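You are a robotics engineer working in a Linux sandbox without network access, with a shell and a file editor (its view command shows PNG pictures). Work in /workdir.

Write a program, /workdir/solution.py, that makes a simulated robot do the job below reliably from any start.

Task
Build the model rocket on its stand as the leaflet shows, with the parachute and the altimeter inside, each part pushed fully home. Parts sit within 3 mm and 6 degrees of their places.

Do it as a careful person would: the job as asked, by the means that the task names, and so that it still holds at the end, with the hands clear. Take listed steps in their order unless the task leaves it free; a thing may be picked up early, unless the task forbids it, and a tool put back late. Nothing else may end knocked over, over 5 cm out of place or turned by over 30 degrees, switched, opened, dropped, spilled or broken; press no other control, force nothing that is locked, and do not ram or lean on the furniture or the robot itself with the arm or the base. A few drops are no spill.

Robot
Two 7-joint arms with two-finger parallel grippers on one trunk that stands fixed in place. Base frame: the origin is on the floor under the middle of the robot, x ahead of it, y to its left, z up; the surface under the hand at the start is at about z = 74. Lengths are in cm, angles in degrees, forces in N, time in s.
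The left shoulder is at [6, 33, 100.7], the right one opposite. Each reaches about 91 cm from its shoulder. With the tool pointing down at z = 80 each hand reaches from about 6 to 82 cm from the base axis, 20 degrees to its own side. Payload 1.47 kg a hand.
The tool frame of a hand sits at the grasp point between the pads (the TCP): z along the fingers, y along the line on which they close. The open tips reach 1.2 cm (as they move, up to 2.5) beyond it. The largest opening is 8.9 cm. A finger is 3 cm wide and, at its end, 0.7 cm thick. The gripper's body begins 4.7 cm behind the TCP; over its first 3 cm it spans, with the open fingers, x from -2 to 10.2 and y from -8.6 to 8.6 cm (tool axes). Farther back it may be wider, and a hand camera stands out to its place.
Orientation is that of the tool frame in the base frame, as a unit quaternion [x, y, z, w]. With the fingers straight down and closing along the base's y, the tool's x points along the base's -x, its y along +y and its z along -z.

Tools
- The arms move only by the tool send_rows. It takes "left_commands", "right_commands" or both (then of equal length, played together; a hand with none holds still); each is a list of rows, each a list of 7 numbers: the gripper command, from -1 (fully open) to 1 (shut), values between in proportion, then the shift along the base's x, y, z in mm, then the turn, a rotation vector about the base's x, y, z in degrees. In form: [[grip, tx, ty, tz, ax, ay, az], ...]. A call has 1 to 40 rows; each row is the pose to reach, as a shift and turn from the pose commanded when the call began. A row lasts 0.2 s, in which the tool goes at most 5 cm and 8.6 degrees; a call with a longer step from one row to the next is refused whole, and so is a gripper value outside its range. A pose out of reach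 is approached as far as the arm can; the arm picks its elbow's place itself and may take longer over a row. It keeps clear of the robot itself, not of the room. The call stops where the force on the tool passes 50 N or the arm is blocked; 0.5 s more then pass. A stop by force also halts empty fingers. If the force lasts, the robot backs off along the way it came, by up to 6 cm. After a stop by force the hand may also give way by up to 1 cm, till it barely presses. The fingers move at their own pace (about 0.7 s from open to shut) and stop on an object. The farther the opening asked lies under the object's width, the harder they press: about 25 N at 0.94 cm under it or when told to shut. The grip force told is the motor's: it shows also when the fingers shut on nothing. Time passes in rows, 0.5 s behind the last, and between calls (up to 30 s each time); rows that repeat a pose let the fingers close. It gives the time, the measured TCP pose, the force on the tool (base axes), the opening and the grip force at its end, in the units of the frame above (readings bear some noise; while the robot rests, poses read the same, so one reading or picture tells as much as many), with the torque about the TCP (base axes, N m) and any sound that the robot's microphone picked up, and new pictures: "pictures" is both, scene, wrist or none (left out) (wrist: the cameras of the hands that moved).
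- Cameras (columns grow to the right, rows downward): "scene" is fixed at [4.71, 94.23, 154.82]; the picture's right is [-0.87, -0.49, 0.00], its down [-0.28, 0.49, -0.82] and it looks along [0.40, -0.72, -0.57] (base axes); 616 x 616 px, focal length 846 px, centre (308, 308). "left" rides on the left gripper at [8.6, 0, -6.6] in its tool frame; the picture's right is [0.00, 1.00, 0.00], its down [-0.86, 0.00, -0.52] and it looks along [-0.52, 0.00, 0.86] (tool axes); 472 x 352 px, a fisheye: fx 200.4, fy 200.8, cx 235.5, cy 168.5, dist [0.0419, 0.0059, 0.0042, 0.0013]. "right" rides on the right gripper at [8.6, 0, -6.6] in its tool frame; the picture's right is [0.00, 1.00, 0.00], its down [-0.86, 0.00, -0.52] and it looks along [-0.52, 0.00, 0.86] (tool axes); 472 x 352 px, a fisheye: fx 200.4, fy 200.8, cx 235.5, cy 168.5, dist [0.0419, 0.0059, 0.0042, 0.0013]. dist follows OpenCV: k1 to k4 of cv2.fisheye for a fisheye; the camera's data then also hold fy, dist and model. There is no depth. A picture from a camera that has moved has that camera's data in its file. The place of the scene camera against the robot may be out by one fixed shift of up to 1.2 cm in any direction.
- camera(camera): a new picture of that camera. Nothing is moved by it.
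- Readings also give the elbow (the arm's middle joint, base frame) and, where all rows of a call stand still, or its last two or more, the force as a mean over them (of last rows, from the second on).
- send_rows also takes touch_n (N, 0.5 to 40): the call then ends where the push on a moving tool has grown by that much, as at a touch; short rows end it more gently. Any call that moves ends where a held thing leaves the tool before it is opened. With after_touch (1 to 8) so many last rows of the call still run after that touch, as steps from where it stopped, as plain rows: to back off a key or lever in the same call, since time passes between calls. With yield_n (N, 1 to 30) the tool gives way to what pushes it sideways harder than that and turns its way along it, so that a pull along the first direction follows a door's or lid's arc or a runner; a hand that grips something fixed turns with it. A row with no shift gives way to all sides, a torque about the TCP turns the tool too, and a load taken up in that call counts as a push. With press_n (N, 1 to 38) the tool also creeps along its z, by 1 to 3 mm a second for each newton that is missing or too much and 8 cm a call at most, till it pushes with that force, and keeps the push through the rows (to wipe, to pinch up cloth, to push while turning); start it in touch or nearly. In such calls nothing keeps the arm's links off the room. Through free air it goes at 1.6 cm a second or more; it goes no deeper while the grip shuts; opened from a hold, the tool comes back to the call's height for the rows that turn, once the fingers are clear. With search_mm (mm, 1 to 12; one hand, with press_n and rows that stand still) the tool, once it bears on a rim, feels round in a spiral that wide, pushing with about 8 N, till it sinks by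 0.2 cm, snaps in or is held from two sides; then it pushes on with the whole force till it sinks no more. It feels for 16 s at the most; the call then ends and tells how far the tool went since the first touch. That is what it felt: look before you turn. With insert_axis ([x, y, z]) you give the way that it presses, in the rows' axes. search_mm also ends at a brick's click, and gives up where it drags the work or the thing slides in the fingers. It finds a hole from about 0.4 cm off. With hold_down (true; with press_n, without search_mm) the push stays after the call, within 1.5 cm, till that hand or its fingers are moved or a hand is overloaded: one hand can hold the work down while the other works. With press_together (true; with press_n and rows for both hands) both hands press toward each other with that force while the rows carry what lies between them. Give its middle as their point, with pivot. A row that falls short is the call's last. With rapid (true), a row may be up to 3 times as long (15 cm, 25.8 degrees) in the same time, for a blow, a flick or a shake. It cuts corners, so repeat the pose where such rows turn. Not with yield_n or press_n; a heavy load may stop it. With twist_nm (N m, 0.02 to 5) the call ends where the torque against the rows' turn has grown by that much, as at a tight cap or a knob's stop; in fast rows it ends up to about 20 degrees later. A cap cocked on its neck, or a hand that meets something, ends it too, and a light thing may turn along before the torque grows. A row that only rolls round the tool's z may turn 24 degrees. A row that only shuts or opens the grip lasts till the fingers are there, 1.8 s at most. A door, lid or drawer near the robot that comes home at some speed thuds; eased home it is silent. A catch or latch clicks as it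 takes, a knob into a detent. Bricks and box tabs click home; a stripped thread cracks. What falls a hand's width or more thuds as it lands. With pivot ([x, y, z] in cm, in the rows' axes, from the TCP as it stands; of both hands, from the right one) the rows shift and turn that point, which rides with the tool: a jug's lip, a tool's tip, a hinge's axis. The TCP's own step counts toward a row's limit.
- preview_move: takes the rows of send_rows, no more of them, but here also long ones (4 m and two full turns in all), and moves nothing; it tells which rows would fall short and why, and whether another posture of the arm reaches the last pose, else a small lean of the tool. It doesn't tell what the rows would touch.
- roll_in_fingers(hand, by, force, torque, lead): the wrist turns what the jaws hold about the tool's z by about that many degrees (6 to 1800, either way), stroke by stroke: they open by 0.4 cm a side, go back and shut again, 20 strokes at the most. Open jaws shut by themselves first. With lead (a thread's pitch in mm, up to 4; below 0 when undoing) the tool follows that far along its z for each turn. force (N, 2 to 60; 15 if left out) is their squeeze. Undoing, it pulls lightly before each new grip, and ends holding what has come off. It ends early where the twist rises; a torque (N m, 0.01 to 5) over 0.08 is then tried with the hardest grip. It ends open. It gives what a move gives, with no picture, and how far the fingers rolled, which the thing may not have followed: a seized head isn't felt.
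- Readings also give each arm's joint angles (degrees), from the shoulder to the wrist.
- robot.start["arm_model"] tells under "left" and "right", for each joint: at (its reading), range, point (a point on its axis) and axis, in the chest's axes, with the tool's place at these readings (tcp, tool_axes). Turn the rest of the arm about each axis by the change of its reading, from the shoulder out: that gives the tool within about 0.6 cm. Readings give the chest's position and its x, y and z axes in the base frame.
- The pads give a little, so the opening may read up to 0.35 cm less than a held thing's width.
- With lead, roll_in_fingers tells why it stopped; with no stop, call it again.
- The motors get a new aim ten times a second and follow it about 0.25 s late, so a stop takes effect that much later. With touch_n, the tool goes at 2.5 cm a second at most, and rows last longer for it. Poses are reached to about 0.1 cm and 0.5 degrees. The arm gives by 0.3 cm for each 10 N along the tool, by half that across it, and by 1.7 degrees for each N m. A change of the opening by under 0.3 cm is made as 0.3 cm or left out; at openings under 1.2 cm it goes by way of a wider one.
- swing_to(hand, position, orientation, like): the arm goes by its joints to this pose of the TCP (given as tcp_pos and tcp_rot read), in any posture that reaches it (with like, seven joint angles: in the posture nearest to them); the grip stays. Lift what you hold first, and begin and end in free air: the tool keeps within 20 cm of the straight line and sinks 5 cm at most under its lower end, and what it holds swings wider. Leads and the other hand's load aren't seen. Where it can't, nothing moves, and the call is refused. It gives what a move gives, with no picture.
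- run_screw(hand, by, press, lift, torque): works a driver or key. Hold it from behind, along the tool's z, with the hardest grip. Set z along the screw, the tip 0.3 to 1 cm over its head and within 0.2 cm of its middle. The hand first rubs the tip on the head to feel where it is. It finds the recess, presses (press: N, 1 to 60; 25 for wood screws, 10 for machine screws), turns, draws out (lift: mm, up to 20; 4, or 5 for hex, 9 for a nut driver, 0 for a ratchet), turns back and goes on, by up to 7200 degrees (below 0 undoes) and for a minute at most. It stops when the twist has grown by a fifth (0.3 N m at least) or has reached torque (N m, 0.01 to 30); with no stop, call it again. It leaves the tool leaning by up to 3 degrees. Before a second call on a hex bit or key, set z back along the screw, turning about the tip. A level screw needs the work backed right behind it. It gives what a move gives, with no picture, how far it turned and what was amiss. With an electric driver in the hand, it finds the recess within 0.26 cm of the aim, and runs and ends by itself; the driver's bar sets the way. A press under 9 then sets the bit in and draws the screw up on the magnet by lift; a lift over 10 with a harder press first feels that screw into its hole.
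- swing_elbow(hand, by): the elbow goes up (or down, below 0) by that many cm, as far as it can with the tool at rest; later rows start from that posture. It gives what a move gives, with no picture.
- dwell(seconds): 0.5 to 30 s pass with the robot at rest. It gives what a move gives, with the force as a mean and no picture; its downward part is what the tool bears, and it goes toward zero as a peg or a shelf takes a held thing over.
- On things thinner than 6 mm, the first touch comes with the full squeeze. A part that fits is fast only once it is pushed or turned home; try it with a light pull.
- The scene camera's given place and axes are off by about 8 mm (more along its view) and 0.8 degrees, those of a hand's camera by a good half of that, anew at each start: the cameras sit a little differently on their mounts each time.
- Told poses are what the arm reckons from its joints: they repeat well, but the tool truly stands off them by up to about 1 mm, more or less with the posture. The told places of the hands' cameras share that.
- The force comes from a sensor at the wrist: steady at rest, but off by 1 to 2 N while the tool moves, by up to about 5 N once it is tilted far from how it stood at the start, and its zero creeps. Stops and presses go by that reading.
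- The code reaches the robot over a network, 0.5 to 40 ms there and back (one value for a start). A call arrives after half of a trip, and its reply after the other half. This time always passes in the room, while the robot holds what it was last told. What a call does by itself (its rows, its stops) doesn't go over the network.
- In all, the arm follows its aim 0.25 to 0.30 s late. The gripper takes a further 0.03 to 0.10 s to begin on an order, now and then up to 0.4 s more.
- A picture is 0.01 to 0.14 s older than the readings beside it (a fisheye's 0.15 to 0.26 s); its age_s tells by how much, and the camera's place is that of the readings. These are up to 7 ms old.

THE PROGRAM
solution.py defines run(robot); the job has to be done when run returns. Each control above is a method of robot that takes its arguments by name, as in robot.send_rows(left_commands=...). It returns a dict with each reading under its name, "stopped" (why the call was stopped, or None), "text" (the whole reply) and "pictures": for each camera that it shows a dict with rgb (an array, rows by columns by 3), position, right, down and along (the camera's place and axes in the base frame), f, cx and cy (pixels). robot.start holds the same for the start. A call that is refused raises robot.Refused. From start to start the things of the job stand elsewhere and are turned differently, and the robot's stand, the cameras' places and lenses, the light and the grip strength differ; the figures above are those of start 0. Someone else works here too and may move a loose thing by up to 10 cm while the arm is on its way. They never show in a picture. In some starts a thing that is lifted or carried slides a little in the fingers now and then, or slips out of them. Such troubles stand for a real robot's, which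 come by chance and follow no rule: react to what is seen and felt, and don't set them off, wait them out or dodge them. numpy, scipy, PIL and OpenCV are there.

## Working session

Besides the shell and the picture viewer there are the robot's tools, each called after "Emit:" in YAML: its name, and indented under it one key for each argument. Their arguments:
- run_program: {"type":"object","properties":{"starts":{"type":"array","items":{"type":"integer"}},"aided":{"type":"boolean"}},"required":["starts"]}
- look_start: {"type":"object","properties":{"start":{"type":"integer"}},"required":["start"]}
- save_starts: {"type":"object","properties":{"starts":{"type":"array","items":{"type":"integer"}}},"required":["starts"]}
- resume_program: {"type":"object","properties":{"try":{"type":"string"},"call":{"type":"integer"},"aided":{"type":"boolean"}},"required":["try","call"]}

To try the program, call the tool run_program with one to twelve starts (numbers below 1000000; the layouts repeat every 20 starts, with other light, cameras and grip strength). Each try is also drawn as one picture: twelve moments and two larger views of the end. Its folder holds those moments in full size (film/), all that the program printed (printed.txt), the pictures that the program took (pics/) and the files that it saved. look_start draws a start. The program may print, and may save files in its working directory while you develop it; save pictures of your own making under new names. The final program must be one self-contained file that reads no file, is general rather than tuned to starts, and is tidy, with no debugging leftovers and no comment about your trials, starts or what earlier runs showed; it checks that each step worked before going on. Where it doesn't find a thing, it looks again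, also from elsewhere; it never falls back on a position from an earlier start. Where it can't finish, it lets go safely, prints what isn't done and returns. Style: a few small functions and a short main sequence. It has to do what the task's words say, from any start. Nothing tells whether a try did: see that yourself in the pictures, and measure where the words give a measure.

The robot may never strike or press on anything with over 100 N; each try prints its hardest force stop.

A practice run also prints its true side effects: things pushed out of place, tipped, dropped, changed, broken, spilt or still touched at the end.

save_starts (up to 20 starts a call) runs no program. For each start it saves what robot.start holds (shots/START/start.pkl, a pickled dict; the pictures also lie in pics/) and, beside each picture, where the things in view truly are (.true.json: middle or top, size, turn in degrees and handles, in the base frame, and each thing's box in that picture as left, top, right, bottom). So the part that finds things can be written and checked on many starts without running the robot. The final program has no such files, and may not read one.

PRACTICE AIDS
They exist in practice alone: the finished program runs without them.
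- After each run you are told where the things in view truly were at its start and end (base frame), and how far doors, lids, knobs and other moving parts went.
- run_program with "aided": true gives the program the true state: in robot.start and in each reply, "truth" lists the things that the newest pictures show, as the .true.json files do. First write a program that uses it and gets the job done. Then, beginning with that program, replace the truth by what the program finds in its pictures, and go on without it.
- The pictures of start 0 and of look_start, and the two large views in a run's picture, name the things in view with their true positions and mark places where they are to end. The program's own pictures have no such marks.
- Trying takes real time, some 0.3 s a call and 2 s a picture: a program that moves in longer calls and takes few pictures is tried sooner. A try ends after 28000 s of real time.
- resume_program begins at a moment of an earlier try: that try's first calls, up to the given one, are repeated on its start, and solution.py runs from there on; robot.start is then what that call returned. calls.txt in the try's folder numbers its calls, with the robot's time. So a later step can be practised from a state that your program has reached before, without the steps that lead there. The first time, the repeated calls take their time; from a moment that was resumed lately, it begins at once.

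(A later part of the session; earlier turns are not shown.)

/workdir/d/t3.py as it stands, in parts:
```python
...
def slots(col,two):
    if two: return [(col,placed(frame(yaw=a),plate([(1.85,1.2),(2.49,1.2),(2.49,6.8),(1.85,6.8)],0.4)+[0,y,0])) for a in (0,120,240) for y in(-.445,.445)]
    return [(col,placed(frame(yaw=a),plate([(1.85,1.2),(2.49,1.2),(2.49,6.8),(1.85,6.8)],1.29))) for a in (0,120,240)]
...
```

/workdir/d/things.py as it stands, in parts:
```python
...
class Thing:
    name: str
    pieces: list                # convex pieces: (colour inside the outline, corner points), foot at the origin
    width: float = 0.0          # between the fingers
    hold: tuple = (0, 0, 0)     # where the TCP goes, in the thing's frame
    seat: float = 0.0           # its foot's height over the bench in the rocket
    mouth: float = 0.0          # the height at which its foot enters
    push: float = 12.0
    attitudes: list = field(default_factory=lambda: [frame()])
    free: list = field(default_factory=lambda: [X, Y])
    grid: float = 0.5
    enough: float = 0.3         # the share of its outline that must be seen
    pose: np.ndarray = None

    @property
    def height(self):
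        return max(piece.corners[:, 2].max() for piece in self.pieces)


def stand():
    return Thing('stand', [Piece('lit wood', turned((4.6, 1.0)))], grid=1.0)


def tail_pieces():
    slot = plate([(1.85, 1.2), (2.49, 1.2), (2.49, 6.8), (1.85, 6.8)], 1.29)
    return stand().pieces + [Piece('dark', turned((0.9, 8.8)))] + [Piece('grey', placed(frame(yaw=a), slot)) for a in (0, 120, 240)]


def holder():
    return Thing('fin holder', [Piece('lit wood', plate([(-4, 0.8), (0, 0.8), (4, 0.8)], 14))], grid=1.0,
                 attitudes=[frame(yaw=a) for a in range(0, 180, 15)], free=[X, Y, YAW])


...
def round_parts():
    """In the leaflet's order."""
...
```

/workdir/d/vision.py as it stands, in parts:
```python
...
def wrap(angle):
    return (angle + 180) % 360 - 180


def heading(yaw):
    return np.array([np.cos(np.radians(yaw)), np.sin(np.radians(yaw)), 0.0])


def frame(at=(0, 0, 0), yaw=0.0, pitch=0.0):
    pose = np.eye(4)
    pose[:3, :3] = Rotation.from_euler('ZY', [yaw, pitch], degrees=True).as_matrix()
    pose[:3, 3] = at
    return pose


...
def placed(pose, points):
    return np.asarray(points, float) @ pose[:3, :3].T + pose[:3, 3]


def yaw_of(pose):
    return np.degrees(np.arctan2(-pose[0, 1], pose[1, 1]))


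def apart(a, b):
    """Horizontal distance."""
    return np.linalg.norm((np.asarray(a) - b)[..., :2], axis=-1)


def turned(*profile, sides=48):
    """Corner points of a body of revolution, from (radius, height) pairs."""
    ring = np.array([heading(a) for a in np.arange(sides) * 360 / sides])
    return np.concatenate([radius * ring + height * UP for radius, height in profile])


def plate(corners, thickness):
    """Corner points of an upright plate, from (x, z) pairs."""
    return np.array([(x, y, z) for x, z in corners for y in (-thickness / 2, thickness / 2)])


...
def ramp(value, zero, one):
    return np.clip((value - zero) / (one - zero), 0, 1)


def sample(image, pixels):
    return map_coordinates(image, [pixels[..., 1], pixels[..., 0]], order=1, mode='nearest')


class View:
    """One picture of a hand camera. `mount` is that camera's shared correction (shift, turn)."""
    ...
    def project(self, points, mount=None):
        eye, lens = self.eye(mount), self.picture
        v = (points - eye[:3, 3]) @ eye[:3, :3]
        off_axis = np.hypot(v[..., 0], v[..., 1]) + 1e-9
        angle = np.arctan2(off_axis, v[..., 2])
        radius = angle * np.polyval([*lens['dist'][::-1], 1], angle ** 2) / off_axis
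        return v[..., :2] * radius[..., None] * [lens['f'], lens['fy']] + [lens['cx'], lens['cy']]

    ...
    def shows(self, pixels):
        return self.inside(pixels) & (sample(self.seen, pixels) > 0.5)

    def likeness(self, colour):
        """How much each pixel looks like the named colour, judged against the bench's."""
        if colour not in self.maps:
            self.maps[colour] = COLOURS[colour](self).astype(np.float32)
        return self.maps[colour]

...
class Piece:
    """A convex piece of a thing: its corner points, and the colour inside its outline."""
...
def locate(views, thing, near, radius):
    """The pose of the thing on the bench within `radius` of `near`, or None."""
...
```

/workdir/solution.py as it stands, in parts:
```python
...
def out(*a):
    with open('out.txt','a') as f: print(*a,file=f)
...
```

View /workdir/w/m.png

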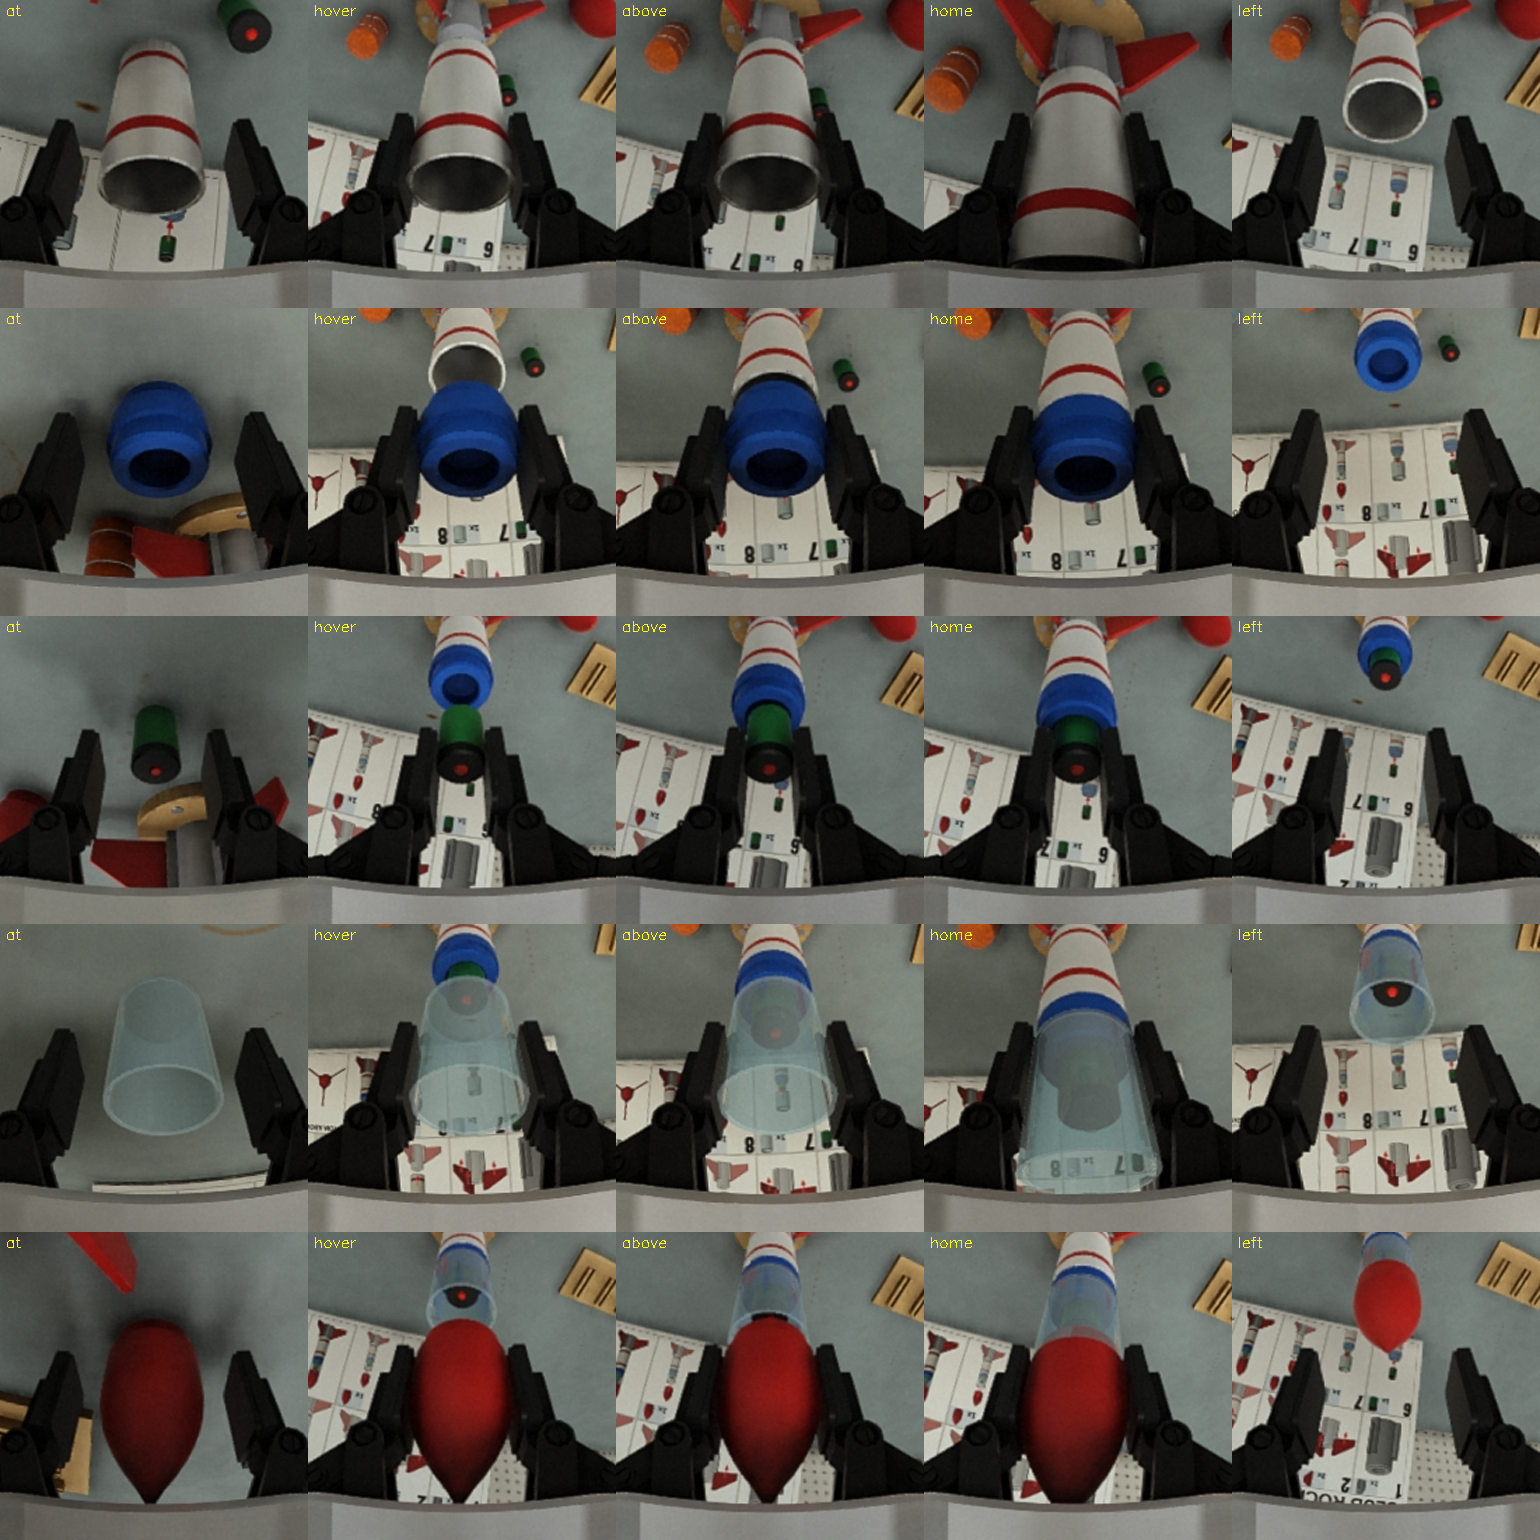

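```bash
cd /workdir; cat > d/arms.py <<'E'


# ---------------------------------------------------------------- the arms

WIDEST = 8.88
FLIP = np.diag([-1.0, 1.0, -1.0])       # between the tool's axes and the hand's (z up, x away from the camera)


class Trouble(Exception):
    """A step did not work out."""


def raised(pose, by):
    return frame(by * UP) @ pose


def turn_between(a, b):
    return Rotation.from_matrix(b[:3, :3] @ a[:3, :3].T).as_rotvec(degrees=True)


def tip_length(gap):
    return np.sqrt(5.5 ** 2 - (gap / 2 - 0.89) ** 2) - 3.0


def hand_shape(gap):
    """Points that fill the gripper, in the hand's frame: fingers, knuckles, camera, housing and its bracket."""
    tips, side = -tip_length(gap), gap / 2
    boxes = [((-1.5, side, tips), (1.5, side + 1.4, 2)), ((-1.5, -side - 1.4, tips), (1.5, -side, 2)),
             ((-2, -side - 4.2, tips + 4), (2, side + 4.2, 7)), ((-10.2, -4, 4.7), (2, 4, 11)),
             ((-4.5, -5.5, 7.7), (4.5, 5.5, 22)), ((4.5, -3, 9.5), (7.5, 3, 16))]
    return np.concatenate([np.stack(np.meshgrid(*np.linspace(low, high, 5).T), -1).reshape(-1, 3) for low, high in boxes])


class Arm:
    """One arm. `pose` is where the hand is, `aim` where it was told to be."""

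    def __init__(self, robot, side):
        self.robot, self.side, self.sign = robot, side, 1 if side == 'left' else -1
        self.centre = np.array([6.0, 33.0 * self.sign, 76.0])     # of the ball that the hand reaches, pointing down
        self.home = frame((44, 40 * self.sign, 116), 60 * self.sign)
        self.mount, self.opening = np.zeros(6), WIDEST
        self.load = self.hold = self.axis = None
        self.read(robot.start)
        self.aim = self.pose

    def read(self, reply):
        self.pose = frame(reply[f'{self.side}_tcp_pos'])
        self.pose[:3, :3] = Rotation.from_quat(reply[f'{self.side}_tcp_rot']).as_matrix() @ FLIP
        self.force = np.array(reply[f'{self.side}_wrist_force'])
        self.gap = reply[f'{self.side}_finger_gap']
        self.wrist = reply[f'{self.side}_joint angles'][6]

    def look(self):
        return View(self.robot.camera(camera=self.side)['pictures'][self.side], self.mount)

    def swing_home(self):
        """By the joints, into a posture from which the whole bench is within easy reach."""
        quaternion = Rotation.from_matrix(self.home[:3, :3] @ FLIP).as_quat()
        self.read(self.robot.swing_to(hand=self.side, position=self.home[:3, 3].tolist(),
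                                      orientation=quaternion.tolist(), like=[-10, 10, 0, 100, 0, 90, -125]))
        self.aim = self.pose

    def row(self, pose):
        return np.array([*(10 * (pose - self.aim)[:3, 3]), *turn_between(self.aim, pose)])

    def commands(self, rows):
        return {f'{self.side}_commands': [[1 - 2 * self.opening / WIDEST, *map(float, row)] for row in rows]}

    def move(self, pose, step=4.0, rest=3, **options):
        """Goes straight to the pose; tells whether the hand got there."""
        row = self.row(pose)
        count = int(max(np.linalg.norm(row[:3]) / (10 * step), np.linalg.norm(row[3:]) / 8)) + 1
        rows = [row * min(k / count, 1) for k in range(1, count + rest + 1)]
        reply = self.robot.send_rows(**self.commands(rows), **options)
        self.read(reply)
        self.aim = pose
        miss = self.row(self.pose)
        there = not reply['stopped'] and np.linalg.norm(miss[:3]) < 5 and np.linalg.norm(miss[3:]) < 2
        loaded = np.linalg.norm(self.force) > 1.5
        if reply['stopped'] or not (there or loaded):
            self.aim = self.pose
        elif rest and not loaded:
            self.aim = frame(0.04 * miss[:3]) @ pose
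            self.aim[:3, :3] = Rotation.from_rotvec(0.4 * miss[3:], degrees=True).as_matrix() @ pose[:3, :3]
        if not there and not loaded: note('   short', self.side, pose[:3, 3], yaw_of(pose), miss, reply['stopped'])  #D
        return there

    def grip(self, opening):
        self.opening = min(opening, WIDEST)
        self.move(self.aim)

    def twist(self, pose):
        """Roughly the last joint's angle with the hand at this pose."""
        x, y, _ = pose[:3, 3] - self.centre
        return wrap(self.sign * (yaw_of(pose) - np.degrees(np.arctan2(y, x))) - 177)

    def strain(self, pose):
        """How near the pose lies to the arm's limits: 0 is easy, 1 is about the end."""
        reach = np.linalg.norm(pose[:3, 3] + 24 * (pose[:3, 2] - UP) - self.centre)
        return max(ramp(abs(self.twist(pose)), 130, 180), 3 * ramp(reach, 66, 81), 3 * ramp(self.sign * pose[1, 3], -16, -34))

    def route(self, pose, height):
        """Up to `height`, across while turning the way that the wrist can, and down to the pose."""
        start, end = (raised(p, max(height - p[2, 3], 0)) for p in (self.aim, pose))
        for p in (start, end):
            arm = p[:3, 3] - self.centre
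            p[:2, 3] -= arm[:2] * max(1 - np.sqrt(max(70 ** 2 - arm[2] ** 2, 1)) / apart(arm, 0), 0)
        turn = wrap(yaw_of(pose) - yaw_of(self.aim))
        turn += 360 * round((self.sign * (self.twist(pose) - self.wrist) - turn) / 360)
        legs = int(abs(turn) / 120) + 1
        between = [frame(yaw=turn * k / legs) @ start for k in range(1, legs)]
        for k, p in enumerate(between, 1):
            p[:3, 3] = start[:3, 3] + (end - start)[:3, 3] * k / legs
        return [start, *between, end, pose]

    def reaches(self, pose, height):
        reply = self.robot.preview_move(**self.commands(self.row(p) for p in self.route(pose, height)))
        if 'fall short' in reply['text']: note('   preview', self.side, pose[:3, 3], yaw_of(pose), reply['text'][:200])  #D
        return 'fall short' not in reply['text']

    def travel(self, pose, height):
        for p in self.route(pose, height)[:-1]:
            if np.linalg.norm(self.row(p)) > 5:
                self.move(p, rest=0)
                self.check_load()
        there = self.move(pose)
        self.check_load()
        return there

    def check_load(self):
        if self.load and self.gap < self.load.width / 2:
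            lost, self.load = self.load, None
            raise Trouble(f'the {lost.name} slipped out of the fingers')
E
cat > d/job.py <<'E'


# ---------------------------------------------------------------- the bench

class Bench:
    """The arms, the things, and the pictures taken so far."""

    def __init__(self, robot):
        self.arms = [Arm(robot, 'left'), Arm(robot, 'right')]
        self.stand, self.holder = stand(), holder()
        self.fins, self.parts = [fin(n) for n in (1, 2, 3)], round_parts()
        self.views, self.built = [], []

    def others(self, thing):
        return [t for t in [self.stand, self.holder, *self.fins, *self.parts] if t is not thing and t.pose is not None]

    def safe_height(self, arm, pose):
        """The lowest height at which the hand, with its load, passes over all that is near its way."""
        way = np.linspace(arm.pose[:3, 3], pose[:3, 3], 20)
        tops = [t.pose[2, 3] + t.height for t in self.others(arm.load) if apart(way, t.pose[:3, 3]).min() < 14]
        return max(tops + [BENCH + 9]) + 2 + max(2.5, -arm.hold[2, 3] if arm.load else 0)

    def go(self, arm, pose):
        """Takes the hand there, once the other one is out of the way."""
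        for other in self.arms:
            if other is not arm and apart(other.pose[:3, 3], other.home[:3, 3]) > 5:
                other.travel(other.home, 105)
        return arm.travel(pose, self.safe_height(arm, pose))

    def look(self, arm, pose):
        self.go(arm, pose)
        self.views.append(arm.look())
        return self.views[-1]

    def seen_free(self, points):
        """For each point, whether some picture shows the bare bench right through it."""
        pixels = [view.project(points) for view in self.views[:20]]
        return np.max([view.shows(p) * sample(view.likeness('bench'), p) for view, p in zip(self.views, pixels)], 0) > 0.5


def clearance(points, things):
    """How far the points stay off the things."""
    gaps = [(placed(np.linalg.inv(thing.pose), points) @ piece.faces[:, :3].T + piece.faces[:, 3]).max(1).min()
            for thing in things if apart(points, thing.pose[:3, 3]).min() < 10 for piece in thing.pieces]
    return min(gaps + [points[:, 2].min() - BENCH + 1, 9])


# ---------------------------------------------------------------- finding things

def survey(bench, yaw=0):
    """Pictures of the whole bench, two by each hand."""
    stations = [(bench.arms[0], 48, 26), (bench.arms[0], 58, 6), (bench.arms[1], 48, -30), (bench.arms[1], 58, -12)]
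    return [bench.look(arm, frame((x - yaw / 9, y, 108), arm.sign * (yaw + 20))) for arm, x, y in stations]


def find(bench, thing, views):
    """Finds the thing in these pictures, or else in new ones from other sides."""
    for yaw in (None, 0, 160, 80):
        thing.pose = locate(views if yaw is None else survey(bench, yaw), thing, (45, 0), 48)
        if thing.pose is not None:
            note('found', thing.name, yaw, err(thing))  #D
            return
    raise Trouble(f'the {thing.name} was not found')


def calibrate(bench, arm):
    """Corrects the camera's mount from pictures all round the stand, and measures the tail and its slots."""
    ring = [(30, 0, 0, 88), (30, 7, 0, 88), (90, 4, 4, 90), (150, 8, 0, 87), (190, 0, 0, 96), (240, 2, -4, 88), (270, 8, 0, 88)]
    pose = bench.stand.pose
    views = [bench.look(arm, frame((*pose[:2, 3], z), arm.sign * yaw) @ frame((ahead, aside, 0))) for yaw, ahead, aside, z in ring]
    disc, bore, *slots = tail_pieces()
    pose, _ = fit(views, [disc], pose, [X, Y], (16, 8), calibrate=True)
    pose, share = fit(views, [disc, bore], pose, [X, Y], calibrate=True)
    if share < 0.4:
        raise Trouble('the stand could not be measured')
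    turns = [fit(views, slots, frame(pose[:3, 3], yaw), [YAW]) for yaw in range(-60, 60, 10)]
    arm.axis = bench.stand.pose = max(turns, key=lambda result: result[1])[0]
    note('calibrated', arm.side, share, arm.mount, arm.axis[:3, 3], yaw_of(arm.axis), max(t[1] for t in turns))  #D


def place_fins(bench, views):
    """Sets the poses of the fins in the holder, which may stand either way round."""
    def row(pose):
        return [pose @ frame((-2.78, y, 0.8)) for y in (-4.5, 0, 4.5)]

    def worth(pose):
        return sum(fit(views, fin.pieces, p, [X], (4, 2))[1] for fin, p in zip(bench.fins, row(pose)))
    ways = [bench.holder.pose, bench.holder.pose @ frame(yaw=180)]
    bench.holder.pose = max(ways, key=worth)
    note('fins', [worth(w) for w in ways], yaw_of(bench.holder.pose))  #D
    for fin, pose in zip(bench.fins, row(bench.holder.pose)):
        fin.pose = pose


def follow(bench, thing, view):
    """Finds the thing again where it was or near by; tells how far off it stood."""
    target = bench.holder if thing in bench.fins else thing
    before = target.pose
    target.pose = locate([view], target, before[:3, 3], 13)
    if target.pose is None:
        find(bench, target, survey(bench))
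    if target is bench.holder:
        if abs(wrap(yaw_of(target.pose) - yaw_of(before))) > 90:
            target.pose = target.pose @ frame(yaw=180)
        for fin in bench.fins:
            if fin not in bench.built:
                fin.pose = target.pose @ np.linalg.inv(before) @ fin.pose
    note('follow', thing.name, 'moved', apart(target.pose[:3, 3], before[:3, 3]), err(target))  #D
    return apart(target.pose[:3, 3], before[:3, 3])


# ---------------------------------------------------------------- picking up

def slot_pose(arm, number):
    return arm.axis @ frame(yaw=120 * number) @ frame((1.945, 0, 1.7))


def grasps(bench, thing):
    """The ways to take the thing, as its pose in the hand and the hand's pose."""
    if thing in bench.fins:
        ways = [(thing.pose, frame(thing.hold, 180))]
    else:
        ways = [(frame(thing.pose[:3, 3], yaw), frame(thing.hold, 0, lean)) for yaw in range(0, 360, 15) for lean in (0, -20)]
    return [(np.linalg.inv(hand), pose @ hand) for pose, hand in ways]


def best_grasp(bench, thing, goal=None):
    """The arm and grasp with the most room, well within reach."""
    shape, options = hand_shape(thing.width + 2), []
    for hold, hand in grasps(bench, thing):
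        points = placed(hand, shape)
        room = clearance(points, bench.others(thing))
        cost = 4 * ramp(room, 2, 0) ** 2 + 4 * np.mean(~bench.seen_free(points[points[:, 2] < BENCH + 12])) + 10 * (1 - hand[2, 2])
        for arm in bench.arms:
            strain = arm.strain(hand) + (arm.strain(goal(arm) @ np.linalg.inv(hold)) if goal else 0)
            busy = apart(arm.pose[:3, 3], hand[:3, 3]) / 100 + abs(arm.twist(hand) - arm.wrist) / 1000
            if room > 0.2:
                options.append((cost + 2 * strain + busy, arm, hold, hand))
    for cost, arm, hold, hand in sorted(options, key=lambda option: option[0])[:12]:
        if arm.reaches(hand, 90):
            note('grasp', thing.name, arm.side, 'yaw', yaw_of(hand), 'lean', hand[2, 2], 'cost', cost, 'room', clearance(placed(hand, shape), bench.others(thing)))  #D
            return arm, hold, hand
    raise Trouble(f'there is no way to take the {thing.name}')


def pick(bench, thing, goal=None):
    """Takes the thing off the bench and gives the arm that holds it."""
    for _ in range(4):
        arm, hold, hand = best_grasp(bench, thing, goal)
        arm.opening = thing.width + 2
        clear = thing.pose[2, 3] + thing.height + 4.5 - hand[2, 3]
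        if follow(bench, thing, bench.look(arm, raised(hand, clear))) < 1:
            break
    else:
        raise Trouble(f'the {thing.name} does not stay in its place')
    if thing not in bench.fins:
        thing.pose = frame(thing.pose[:3, 3], yaw_of(hand))
    hand = thing.pose @ np.linalg.inv(hold)
    arm.move(raised(hand, clear - 1.5))
    if not arm.move(hand, step=1, touch_n=4):
        raise Trouble(f'the fingers met something at the {thing.name}')
    pose, share = fit([arm.look()], thing.pieces, thing.pose, [X, Y])
    note('at', thing.name, share, (np.linalg.inv(thing.pose) @ pose)[:3, 3], err(thing))  #D
    if share < 0.3:
        raise Trouble(f'the {thing.name} is not between the fingers')
    arm.grip(0)
    note('shut', arm.gap, arm.force)  #D
    if not -0.5 < arm.gap - thing.width < 0.25:
        raise Trouble(f'the fingers did not get the {thing.name}')
    arm.load, arm.hold = thing, hold.copy()
    arm.hold[[0, 2], 3] = (np.linalg.inv(arm.pose) @ pose)[[0, 2], 3]
    arm.move(raised(arm.aim, 2), step=0.7)
    measure_hold(arm, arm.look())  #D
    return arm


def measure_hold(arm, view):
    pose, share = fit([view], arm.load.pieces, arm.pose @ arm.hold, [X, Z, PITCH], (10, 5, 3, 2))
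    change = np.linalg.inv(arm.pose @ arm.hold) @ pose
    note('in hand', arm.load.name, share, change[:3, 3], turn_between(np.eye(4), change), 'gap', arm.gap)  #D


def release(arm):
    """Lets go, and lifts the fingers clear."""
    thing, arm.load = arm.load, None
    thing.pose = arm.pose @ arm.hold
    arm.grip(thing.width + 1.5)
    arm.move(raised(arm.aim, thing.pose[2, 3] + thing.height + 4.5 - arm.pose[2, 3]), step=1.5)


def free_spot(bench, arm, thing):
    """The nearest bare place on the bench, away from the rocket and with room for the hand."""
    axis, disc = bench.stand.pose[:3, 3], turned((0, 0), (2, 0), (4, 0), (6, 0), sides=12)
    spots = [axis + radius * heading(yaw) for radius in (15, 18, 21, 24) for yaw in range(0, 360, 10)]

    def cost(spot):
        room = clearance(spot + turned((0, 0.5), sides=1), [t for t in bench.others(thing)])
        return (20 * np.mean(~bench.seen_free(spot + disc)) + 4 * ramp(room, 7, 3) + 3 * ramp(spot[0] - axis[0], 0, 10)
                + 3 * ramp(arm.sign * spot[1], -10, -20) + 3 * ramp(apart(spot, arm.centre), 55, 66)
                + 3 * ramp(spot[0], 36, 26) + apart(spot, thing.pose[:3, 3]) / 20)
    return min(spots, key=cost)


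def set_aside(bench, thing):
    arm = pick(bench, thing)
    spot = free_spot(bench, arm, thing)
    shape = hand_shape(thing.width + 2)
    hands = [frame(spot, yaw) @ np.linalg.inv(arm.hold) for yaw in range(0, 360, 15)]
    hand = min(hands, key=lambda h: 4 * ramp(clearance(placed(h, shape), bench.others(thing)), 3, 0) + 2 * arm.strain(h)
               + abs(arm.twist(h) - arm.wrist) / 300)
    note('aside', thing.name, spot, yaw_of(hand))  #D
    bench.go(arm, raised(hand, 2))
    measure_hold(arm, arm.look())  #D
    arm.move(raised(hand, -0.5), step=0.5, touch_n=2.5)
    note('set down', (arm.pose @ arm.hold)[:3, 3], arm.force)  #D
    release(arm)


# ---------------------------------------------------------------- putting together

def settle(arm, pose):
    for _ in range(4):
        arm.move(pose, step=1)
        if np.linalg.norm((arm.pose - pose)[:2, 3]) < 0.025:
            break


def push_home(arm, thing, seat):
    """Lowers the held thing onto its seat, giving way to side forces, and presses it home."""
    hand = seat @ np.linalg.inv(arm.hold)
    depth = thing.mouth - thing.seat
    settle(arm, raised(hand, depth + 0.5))
    zero = arm.force
    floor = thing.mouth + 0.3 + tip_length(thing.width) - thing.hold[2] - thing.seat if thing.name == 'parachute' else -1.5
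    for _ in range(40):
        force, above = arm.force - zero, arm.pose[2, 3] - hand[2, 3]
        note('   above %.2f' % above, (arm.pose - hand)[:2, 3], force)  #D
        if force[2] > thing.push or above < floor + 0.1:
            break
        down = min(0.3 if force[2] > 1 or above > depth - 0.5 else 0.7, above - floor)
        arm.move(frame([*np.clip(0.025 * force[:2], -0.2, 0.2), -down]) @ arm.aim, rest=2)
        arm.check_load()
    arm.look()  #D
    arm.move(raised(arm.pose, 0.0))
    note('unloaded', arm.force - zero)  #D
    return above < max(floor, 0) + 0.3


def add_fin(bench, fin, number):
    arm = pick(bench, fin, lambda arm: slot_pose(arm, number))
    seat = slot_pose(arm, number)
    view = bench.look(arm, raised(seat, 11) @ np.linalg.inv(arm.hold))
    measure_hold(arm, view)
    axis, share = fit([view], tail_pieces(), arm.axis, [X, Y, YAW])
    note('axis', share, (np.linalg.inv(seat) @ axis)[:3, 3] - (np.linalg.inv(seat) @ arm.axis)[:3, 3], yaw_of(axis) - yaw_of(arm.axis))  #D
    if not push_home(arm, fin, seat):
        raise Trouble(f'{fin.name} did not go home')
    release(arm)
    bench.built.append(fin)
    arm.look(); note('placed', err(fin))  #D


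def add_part(bench, part):
    arm = pick(bench, part)
    yaw = yaw_of(arm.pose)
    hands = [frame(arm.axis[:3, 3] + part.seat * UP, a) @ np.linalg.inv(arm.hold) for a in range(0, 360, 15)]
    hand = min(hands, key=lambda h: abs(arm.twist(h) - np.clip(arm.wrist, -100, 100)))
    seat = hand @ arm.hold
    view = bench.look(arm, raised(hand, part.mouth - part.seat + 4))
    measure_hold(arm, view)
    below = [t for t in bench.built if t.width > 4][-1:]
    if below:
        pose, share = fit([view], below[0].pieces, raised(seat, below[0].seat - part.seat), [X, Y])
        note('mouth', share, (np.linalg.inv(seat) @ pose)[:3, 3])  #D
        if share > 0.3:
            seat = raised(pose, part.seat - below[0].seat)
    if not push_home(arm, part, seat):
        raise Trouble(f'the {part.name} did not go home')
    release(arm)
    part.pose = seat
    bench.built.append(part)
    pose, share = fit([arm.look()], part.pieces, seat, [X, Y, Z])
    note('placed', share, (np.linalg.inv(seat) @ pose)[:3, 3], err(part))  #D


def run(robot):
    robot = Spy(robot)  #D
    bench = Bench(robot)
    try:
        for arm in bench.arms[::-1]:
            arm.swing_home()
        views = survey(bench)
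        find(bench, bench.stand, views)
        for arm in bench.arms[::-1]:
            calibrate(bench, arm)
        bench.stand.pieces = tail_pieces() + [Piece('grey', turned((2.0, 1), (2.0, 8.8)))]
        for thing in [bench.holder] + bench.parts:
            find(bench, thing, views)
        place_fins(bench, views)
        for part in bench.parts:
            if apart(part.pose[:3, 3], bench.stand.pose[:3, 3]) < 11:
                set_aside(bench, part)
        for number, fin in enumerate(bench.fins):
            add_fin(bench, fin, number)
        for part in bench.parts:
            add_part(bench, part)
        for arm in bench.arms:
            arm.travel(arm.home, 108)
        print('done')
    except Trouble as trouble:
        print('Not done:', trouble)
        note('TROUBLE', trouble)  #D
        for arm in bench.arms: arm.look()  #D
    finally:  #D
        robot.save()  #D
E
cat > d/spy.py <<'E'


import pickle, sys, traceback
NAMES = {'body tube': 'white body tube', 'parachute': 'packed parachute', 'coupler': 'blue coupler', 'altimeter': 'rocket altimeter',
         'clear tube': 'clear payload tube', 'nose cone': 'red nose cone', 'stand': 'rocket tail', 'fin holder': 'fin holder'}
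SPY = dict(log=[], truth=[], t=0, calls=0)
np.set_printoptions(precision=2, suppress=True, linewidth=200)


def note(*a):
    with open('out.txt', 'a') as f:
        print('%4d %3d %5.0f' % (SPY['calls'], len(SPY['log']) - 1, SPY['t']), *[('%.2f' % x if isinstance(x, (float, np.floating)) else x) for x in a], file=f)


def err(thing):
    if thing.pose is None:
        return None
    c = np.concatenate([p.corners for p in thing.pieces]); c = placed(thing.pose, (c.min(0) + c.max(0)) / 2)
    ts = [t for t in SPY['truth'] if t['name'] == NAMES.get(thing.name, 'rocket fin')]
    if not ts:
        return 'unseen'
    t = min(ts, key=lambda t: apart(t['centre'], c))
    return 'err %s true %s tilt %s' % (c - t['centre'], t['centre'], t['tilt'])


class Spy:
    def __init__(self, robot):
        self.robot, self.start, self.Refused = robot, robot.start, robot.Refused
        self.last = robot.start

    def __getattr__(self, name):
        def call(**k):
            r = getattr(self.robot, name)(**k)
            SPY['calls'] += 1
            SPY['t'] = r.get('time_s', SPY['t'])
            if 'left_tcp_pos' in r or 'right_tcp_pos' in r:
                self.last = {**self.last, **r}
            extra = [l for l in r['text'].split('\n') if l and not l.startswith(('left_', 'right_', 'chest', 'time_s'))]
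            if name not in ('camera', 'preview_move') and (r['stopped'] or extra):
                note('   >>', name, r['stopped'], str(extra)[:300])
            if name == 'camera':
                side = k['camera']
                if r.get('truth'):
                    seen = {t['name'] for t in r['truth']}
                    SPY['truth'] = [t for t in SPY['truth'] if t['name'] not in seen] + r['truth']
                f = sys._getframe(2)
                tag = f.f_code.co_name if f.f_code.co_name != 'look' else f.f_back.f_code.co_name
                SPY['log'].append(dict(tag='%d %s' % (len(SPY['log']), tag), pic=r['pictures'][side], side=side, truth=r.get('truth'), mount=f.f_locals.get('arm') and f.f_locals['arm'].mount,
                                       pos=self.last.get(side + '_tcp_pos'), quat=self.last.get(side + '_tcp_rot'), gap=self.last.get(side + '_finger_gap'), call=SPY['calls']))
            return r
        return call

    def save(self):
        note(traceback.format_exc())
        pickle.dump(SPY['log'], open('log.pkl', 'wb'))
E
cat > d/build.py <<'E'
import sys,re
dev=len(sys.argv)<2 or sys.argv[1]!='final'
s=''.join(open(f'/workdir/d/{f}.py').read() for f in ['vision','things','arms','job']+(['spy'] if dev else []))
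if dev and len(sys.argv)>1 and sys.argv[1]!='dev': s+='\n'+open(sys.argv[1]).read()
if not dev: s=''.join(l for l in s.splitlines(True) if not l.rstrip().endswith('#D'))
compile(s,'solution.py','exec')
open('/workdir/solution.py','w').write(s); print(len(s.splitlines()),'lines')
E
python3 d/build.py; python3 -c "
import pickle
s=pickle.load(open('shots/0/start.pkl','rb')); print(list(s))"; python3 - <<'E'
import pickle
L=pickle.load(open('/workdir/runs/009_start2/log.pkl','rb'))
print([(e['side'],e['pos'].round()) for e in L if e['tag']=='survey'])
E
```

```text
831 lines
['stopped', 'text', 'time_s', 'left_tcp_pos', 'left_tcp_rot', 'left_wrist_force', 'left_moment', 'left_finger_gap', 'left_gripper_force', 'left_joint angles', 'left_elbow', 'right_tcp_pos', 'right_tcp_rot', 'right_wrist_force', 'right_moment', 'right_finger_gap', 'right_gripper_force', 'right_joint angles', 'right_elbow', 'chest position', 'chest axes', 'pictures', 'arm_model']
[('right', array([ 36., -32., 108.])), ('right', array([ 56., -28., 108.])), ('right', array([ 46.,  -6., 108.])), ('left', array([ 36.,  28., 108.])), ('left', array([ 56.,  26., 108.])), ('left', array([ 46.,   4., 108.]))]
```

```bash
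cd /workdir; sed -i 's/stations = \[(bench.arms\[0\], 48, 26), (bench.arms\[0\], 58, 6), (bench.arms\[1\], 48, -30), (bench.arms\[1\], 58, -12)\]/stations = [(bench.arms[0], 44, 28), (bench.arms[0], 54, 6), (bench.arms[1], 44, -30), (bench.arms[1], 54, -10)]/' d/job.py; python3 d/build.py
```

```text
831 lines
```

Emit:
run_program:
  starts: [0,10]
  aided: true

```text
start 0: the program ran to its end; ended at 89 s after 64 calls; force stops 0; side effects: none; picture: runs/011_start0/film.png
truly, at the start (base frame, cm): rocket fin middle [54.6, 33.1, 77.3], turned -1.0 degrees; rocket fin middle [54.5, 28.6, 77.3], turned -1.0 degrees; rocket fin middle [54.5, 24.1, 77.3], turned -1.0 degrees; white body tube middle [64.9, 8.5, 78.5], turned 90.0 degrees; packed parachute middle [57.6, -4.2, 76.4], turned -96.0 degrees; blue coupler middle [41.5, -1.3, 75.7], turned 0.0 degrees; rocket altimeter middle [59.5, 11.6, 75.7], turned 178.0 degrees; clear payload tube middle [53.8, -16.8, 76.8], turned -74.0 degrees; red nose cone middle [47.5, 15.7, 77.8], turned -16.0 degrees; rocket tail middle [53.1, 4.0, 79.0], turned -90.0 degrees; fin holder middle [54.4, 28.7, 74.9], turned -91.0 degrees; folded teal t-shirt middle [48.8, 54.8, 77.1], turned -89.0 degrees; folded teal t-shirt middle [49.1, 55.2, 75.0], turned -91.0 degrees; rocket leaflet middle [83.7, -1.8, 87.3], turned -85.0 degrees
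truly, at the end (base frame, cm): rocket fin middle [54.6, 33.1, 77.3], turned -1.0 degrees; rocket fin middle [54.5, 28.6, 77.3], turned -1.0 degrees; rocket fin middle [54.5, 24.1, 77.3], turned -1.0 degrees; white body tube middle [64.9, 8.5, 78.5], turned 90.0 degrees; packed parachute middle [57.6, -4.2, 76.4], turned -96.0 degrees; blue coupler middle [41.5, -1.3, 75.7], turned 0.0 degrees; rocket altimeter middle [59.5, 11.6, 75.7], turned 178.0 degrees; clear payload tube middle [53.8, -16.8, 76.8], turned -74.0 degrees; red nose cone middle [47.5, 15.7, 77.8], turned -16.0 degrees; rocket tail middle [53.1, 4.0, 79.0], turned -90.0 degrees; rocket leaflet middle [83.7, -1.8, 87.3], turned -85.0 degrees; fin holder middle [54.4, 28.7, 74.9], turned -91.0 degrees
Not done: there is no way to take the parachute

start 10: the program ran to its end; ended at 91 s after 64 calls; force stops 0; side effects: none; picture: runs/011_start10/film.png
truly, at the start (base frame, cm): rocket fin middle [38.5, 0.6, 77.3], turned 2.0 degrees; rocket fin middle [38.6, -3.9, 77.3], turned 2.0 degrees; rocket fin middle [38.8, -8.4, 77.3], turned 2.0 degrees; white body tube middle [53.3, -1.0, 78.5], turned -84.0 degrees; packed parachute middle [53.1, -20.6, 76.4], turned 26.0 degrees; blue coupler middle [46.1, -26.4, 75.7], turned -115.0 degrees; rocket altimeter middle [55.2, -10.3, 75.7], turned 171.0 degrees; clear payload tube middle [39.9, -33.9, 76.8], turned -121.0 degrees; red nose cone middle [30.8, 19.6, 77.8], turned 46.0 degrees; rocket tail middle [48.1, -11.0, 79.0], turned -90.0 degrees; fin holder middle [38.5, -3.9, 74.9], turned -88.0 degrees; folded teal t-shirt middle [43.8, 39.8, 77.1], turned -89.0 degrees; rocket leaflet middle [79.0, -19.8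, 87.3], turned -78.0 degrees; folded teal t-shirt middle [44.1, 40.2, 75.0], turned -91.0 degrees
truly, at the end (base frame, cm): rocket fin middle [38.5, 0.6, 77.3], turned 2.0 degrees; rocket fin middle [38.6, -3.9, 77.3], turned 2.0 degrees; rocket fin middle [38.8, -8.4, 77.3], turned 2.0 degrees; white body tube middle [53.3, -1.0, 78.5], turned -84.0 degrees; packed parachute middle [53.1, -20.6, 76.4], turned 26.0 degrees; blue coupler middle [46.1, -26.4, 75.7], turned -115.0 degrees; rocket altimeter middle [55.2, -10.3, 75.7], turned 171.0 degrees; clear payload tube middle [39.9, -33.9, 76.8], turned -121.0 degrees; rocket tail middle [48.1, -11.0, 79.0], turned -90.0 degrees; fin holder middle [38.5, -3.9, 74.9], turned -88.0 degrees; rocket leaflet middle [79.0, -19.8, 87.3], turned -78.0 degrees
Not done: there is no way to take the altimeter
```

```bash
cd /workdir; cut -c1-220 runs/011_start0/out.txt | head -30
```

```text
   3  -1     5    >> send_rows None ["left joints allow a turn about the tool's z of: [20.0, -360.0]"]
   4  -1     7    >> send_rows None ["left joints allow a turn about the tool's z of: [20.0, -360.0]"]
   6   0     9    >> send_rows None ["left joints allow a turn about the tool's z of: [50.0, -310.0]"]
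   7   0    10    >> send_rows None ["left joints allow a turn about the tool's z of: [50.0, -310.0]"]
   9   1    13    >> send_rows None ["left joints allow a turn about the tool's z of: [50.0, -360.0]"]
  10   1    14    >> send_rows None ["left joints allow a turn about the tool's z of: [50.0, -360.0]"]
  11   1    16    >> send_rows None ["right joints allow a turn about the tool's z of: [360.0, -20.0]"]
  12   1    17    >> send_rows None ["right joints allow a turn about the tool's z of: [360.0, -20.0]"]
  14   2    19    >> send_rows None ["right joints allow a turn about the tool's z of: [310.0, -40.0]"]
  15   2    20    >> send_rows None ["right joints allow a turn about the tool's z of: [310.0, -40.0]"]
  16   3    20 found stand None err [-0.    0.29 -4.  ] true [53.1, 4.0, 79.0] tilt 0
  17   3    24    >> send_rows None ["right joints allow a turn about the tool's z of: [310.0, -90.0]"]
  18   3    26    >> send_rows None ["right joints allow a turn about the tool's z of: [310.0, -90.0]"]
  20   4    27    >> send_rows None ["right joints allow a turn about the tool's z of: [310.0, -70.0]"]
  21   4    28    >> send_rows None ["right joints allow a turn about the tool's z of: [310.0, -70.0]"]
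  23   5    30    >> send_rows None ["right joints allow a turn about the tool's z of: [250.0, -130.0]"]
  24   5    31    >> send_rows None ["right joints allow a turn about the tool's z of: [250.0, -130.0]"]
  26   6    34    >> send_rows None ["right joints allow a turn about the tool's z of: [170.0, -190.0]"]
  27   6    35    >> send_rows None ["right joints allow a turn about the tool's z of: [170.0, -190.0]"]
  29   7    37    >> send_rows None ["right joints allow a turn about the tool's z of: [140.0, -230.0]"]
  30   7    38    >> send_rows None ["right joints allow a turn about the tool's z of: [140.0, -230.0]"]
  32   8    40    >> send_rows None ["right joints allow a turn about the tool's z of: [90.0, -290.0]"]
  33   8    42    >> send_rows None ["right joints allow a turn about the tool's z of: [90.0, -290.0]"]
  35   9    43    >> send_rows None ["right joints allow a turn about the tool's z of: [60.0, -330.0]"]
  36   9    44    >> send_rows None ["right joints allow a turn about the tool's z of: [60.0, -330.0]"]
  37  10    44 calibrated right 0.91 [-0.35  0.25  0.21 -0.42  0.38 -0.15] [52.88  4.04 74.  ] 0.08 0.29
  38  10    48    >> send_rows None ["right joints allow a turn about the tool's z of: [50.0, -320.0]"]
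  39  10    51    >> send_rows None ["right joints allow a turn about the tool's z of: [160.0, -180.0]"]
  40  10    55    >> send_rows None ["right joints allow a turn about the tool's z of: [300.0, -110.0]"]
  41  10    56    >> send_rows None ["right joints allow a turn about the tool's z of: [300.0, -110.0]"]
```

```bash
cd /workdir; sed -i "s/if l and not l.startswith(('left_', 'right_', 'chest', 'time_s'))/if l and not l.startswith(('left_', 'right_', 'chest', 'time_s')) and 'joints allow' not in l/" d/spy.py; grep -v "joints allow" runs/011_start0/out.txt | cut -c1-220; grep -v "joints allow" runs/011_start10/out.txt | cut -c1-220 | head -14
```

```text
  16   3    20 found stand None err [-0.    0.29 -4.  ] true [53.1, 4.0, 79.0] tilt 0
  37  10    44 calibrated right 0.91 [-0.35  0.25  0.21 -0.42  0.38 -0.15] [52.88  4.04 74.  ] 0.08 0.29
  62  17    79 calibrated left 0.91 [ 0.06 -0.3  -0.71  0.02 -0.13  0.25] [52.63  3.96 74.  ] -0.02 0.29
  62  17    79 found fin holder None err [-0.22  0.02 -0.1 ] true [54.4, 28.7, 74.9] tilt 0
  62  17    79 found body tube None err [-0.11 -0.01  0.  ] true [64.9, 8.5, 78.5] tilt 0
  62  17    79 found parachute None err [-0.1   0.   -0.03] true [57.6, -4.2, 76.4] tilt 0
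  62  17    79 found coupler None err [0.05 0.03 0.03] true [41.5, -1.3, 75.7] tilt 0
  62  17    79 found altimeter None err [-0.15 -0.   -0.08] true [59.5, 11.6, 75.7] tilt 0
  62  17    79 found clear tube None err [ 0.04 -0.02  0.  ] true [53.8, -16.8, 76.8] tilt 0
  62  17    79 found nose cone None err [-0.17  0.07  0.08] true [47.5, 15.7, 77.8] tilt 0
  62  17    79 fins [np.float64(0.9493758077107264), np.float64(0.3183173225100911)] -0.92
  62  17    79 TROUBLE there is no way to take the parachute
  64  19    79 NoneType: None

  16   3    23 found stand None err [-0.95 -0.08 -4.  ] true [48.1, -11.0, 79.0] tilt 0
  37  10    46 calibrated right 0.89 [-0.01 -0.18  0.49 -0.52  0.26 -0.05] [ 47.61 -11.12  74.  ] -0.11 0.23
  62  17    82 calibrated left 0.91 [-0.11 -0.29  0.74  0.48  0.02 -0.08] [ 47.71 -10.93  74.  ] -0.37 0.33
  62  17    82 found fin holder None err [-0.19 -0.03 -0.1 ] true [38.5, -3.9, 74.9] tilt 0
  62  17    82 found body tube None err [-0.15 -0.05  0.  ] true [53.3, -1.0, 78.5] tilt 0
  62  17    82 found parachute None err [-0.21 -0.12 -0.03] true [53.1, -20.6, 76.4] tilt 0
  62  17    82 found coupler None err [-0.21 -0.14  0.03] true [46.1, -26.4, 75.7] tilt 0
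  62  17    82 found altimeter None err [-0.11  0.   -0.08] true [55.2, -10.3, 75.7] tilt 0
  62  17    82 found clear tube None err [-0.27 -0.26  0.  ] true [39.9, -33.9, 76.8] tilt 0
  62  17    82 found nose cone None err [-0.06 -0.    0.08] true [30.8, 19.6, 77.8] tilt 0
  62  17    82 fins [np.float64(0.9725345283958382), np.float64(0.45613398689703866)] 1.77
  62  17    82 TROUBLE there is no way to take the altimeter
  64  19    82 NoneType: None
```

```bash
cd /workdir; python3 - <<'E'
import re
s=open('d/things.py').read()
s=s.replace('''    @property
    def height(self):
        return max(piece.corners[:, 2].max() for piece in self.pieces)
''','''    def __post_init__(self):
        corners = np.concatenate([piece.corners for piece in self.pieces])
        self.height = corners[:, 2].max()
        self.bulk = np.unique(ConvexHull(np.vstack([corners, corners * [1, 1, 0]])).equations.round(3), axis=0)
''')
s=s.replace('''def tail_pieces():
    slot = plate([(1.85, 1.2), (2.49, 1.2), (2.49, 6.8), (1.85, 6.8)], 1.29)
    return stand().pieces + [Piece('dark', turned((0.9, 8.8)))] + [Piece('grey', placed(frame(yaw=a), slot)) for a in (0, 120, 240)]
''','''def tail():
    """With the stand's disc, the bore on top and the three slots."""
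    slot = plate([(1.85, 1.2), (2.49, 1.2), (2.49, 6.8), (1.85, 6.8)], 1.29)
    slots = [Piece('grey', placed(frame(yaw=a), slot)) for a in (0, 120, 240)]
    return Thing('tail', stand().pieces + [Piece('dark', turned((0.9, 8.8)))] + slots)
''')
open('d/things.py','w').write(s)
s=open('d/job.py').read()
s=s.replace('''    gaps = [(placed(np.linalg.inv(thing.pose), points) @ piece.faces[:, :3].T + piece.faces[:, 3]).max(1).min()
            for thing in things if apart(points, thing.pose[:3, 3]).min() < 10 for piece in thing.pieces]''','''    gaps = [(placed(np.linalg.inv(thing.pose), points) @ thing.bulk[:, :3].T + thing.bulk[:, 3]).max(1).min()
            for thing in things if apart(points, thing.pose[:3, 3]).min() < 16]''')
s=s.replace("self.stand, self.holder = stand(), holder()","self.stand, self.tail, self.holder = stand(), tail(), holder()")
s=s.replace("[self.stand, self.holder, *self.fins","[self.tail, self.holder, *self.fins")
s=s.replace("disc, bore, *slots = tail_pieces()","disc, bore, *slots = bench.tail.pieces")
s=s.replace("arm.axis = bench.stand.pose = max","arm.axis = bench.tail.pose = max")
s=s.replace("        bench.stand.pieces = tail_pieces() + [Piece('grey', turned((2.0, 1), (2.0, 8.8)))]\n","")
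s=s.replace("fit([view], tail_pieces(), arm.axis","fit([view], bench.tail.pieces, arm.axis")
s=s.replace("axis, disc = bench.stand.pose","axis, disc = bench.tail.pose").replace("bench.stand.pose[:3, 3]) < 11","bench.tail.pose[:3, 3]) < 11")
open('d/job.py','w').write(s)
E
python3 d/build.py
```

```text
833 lines
```

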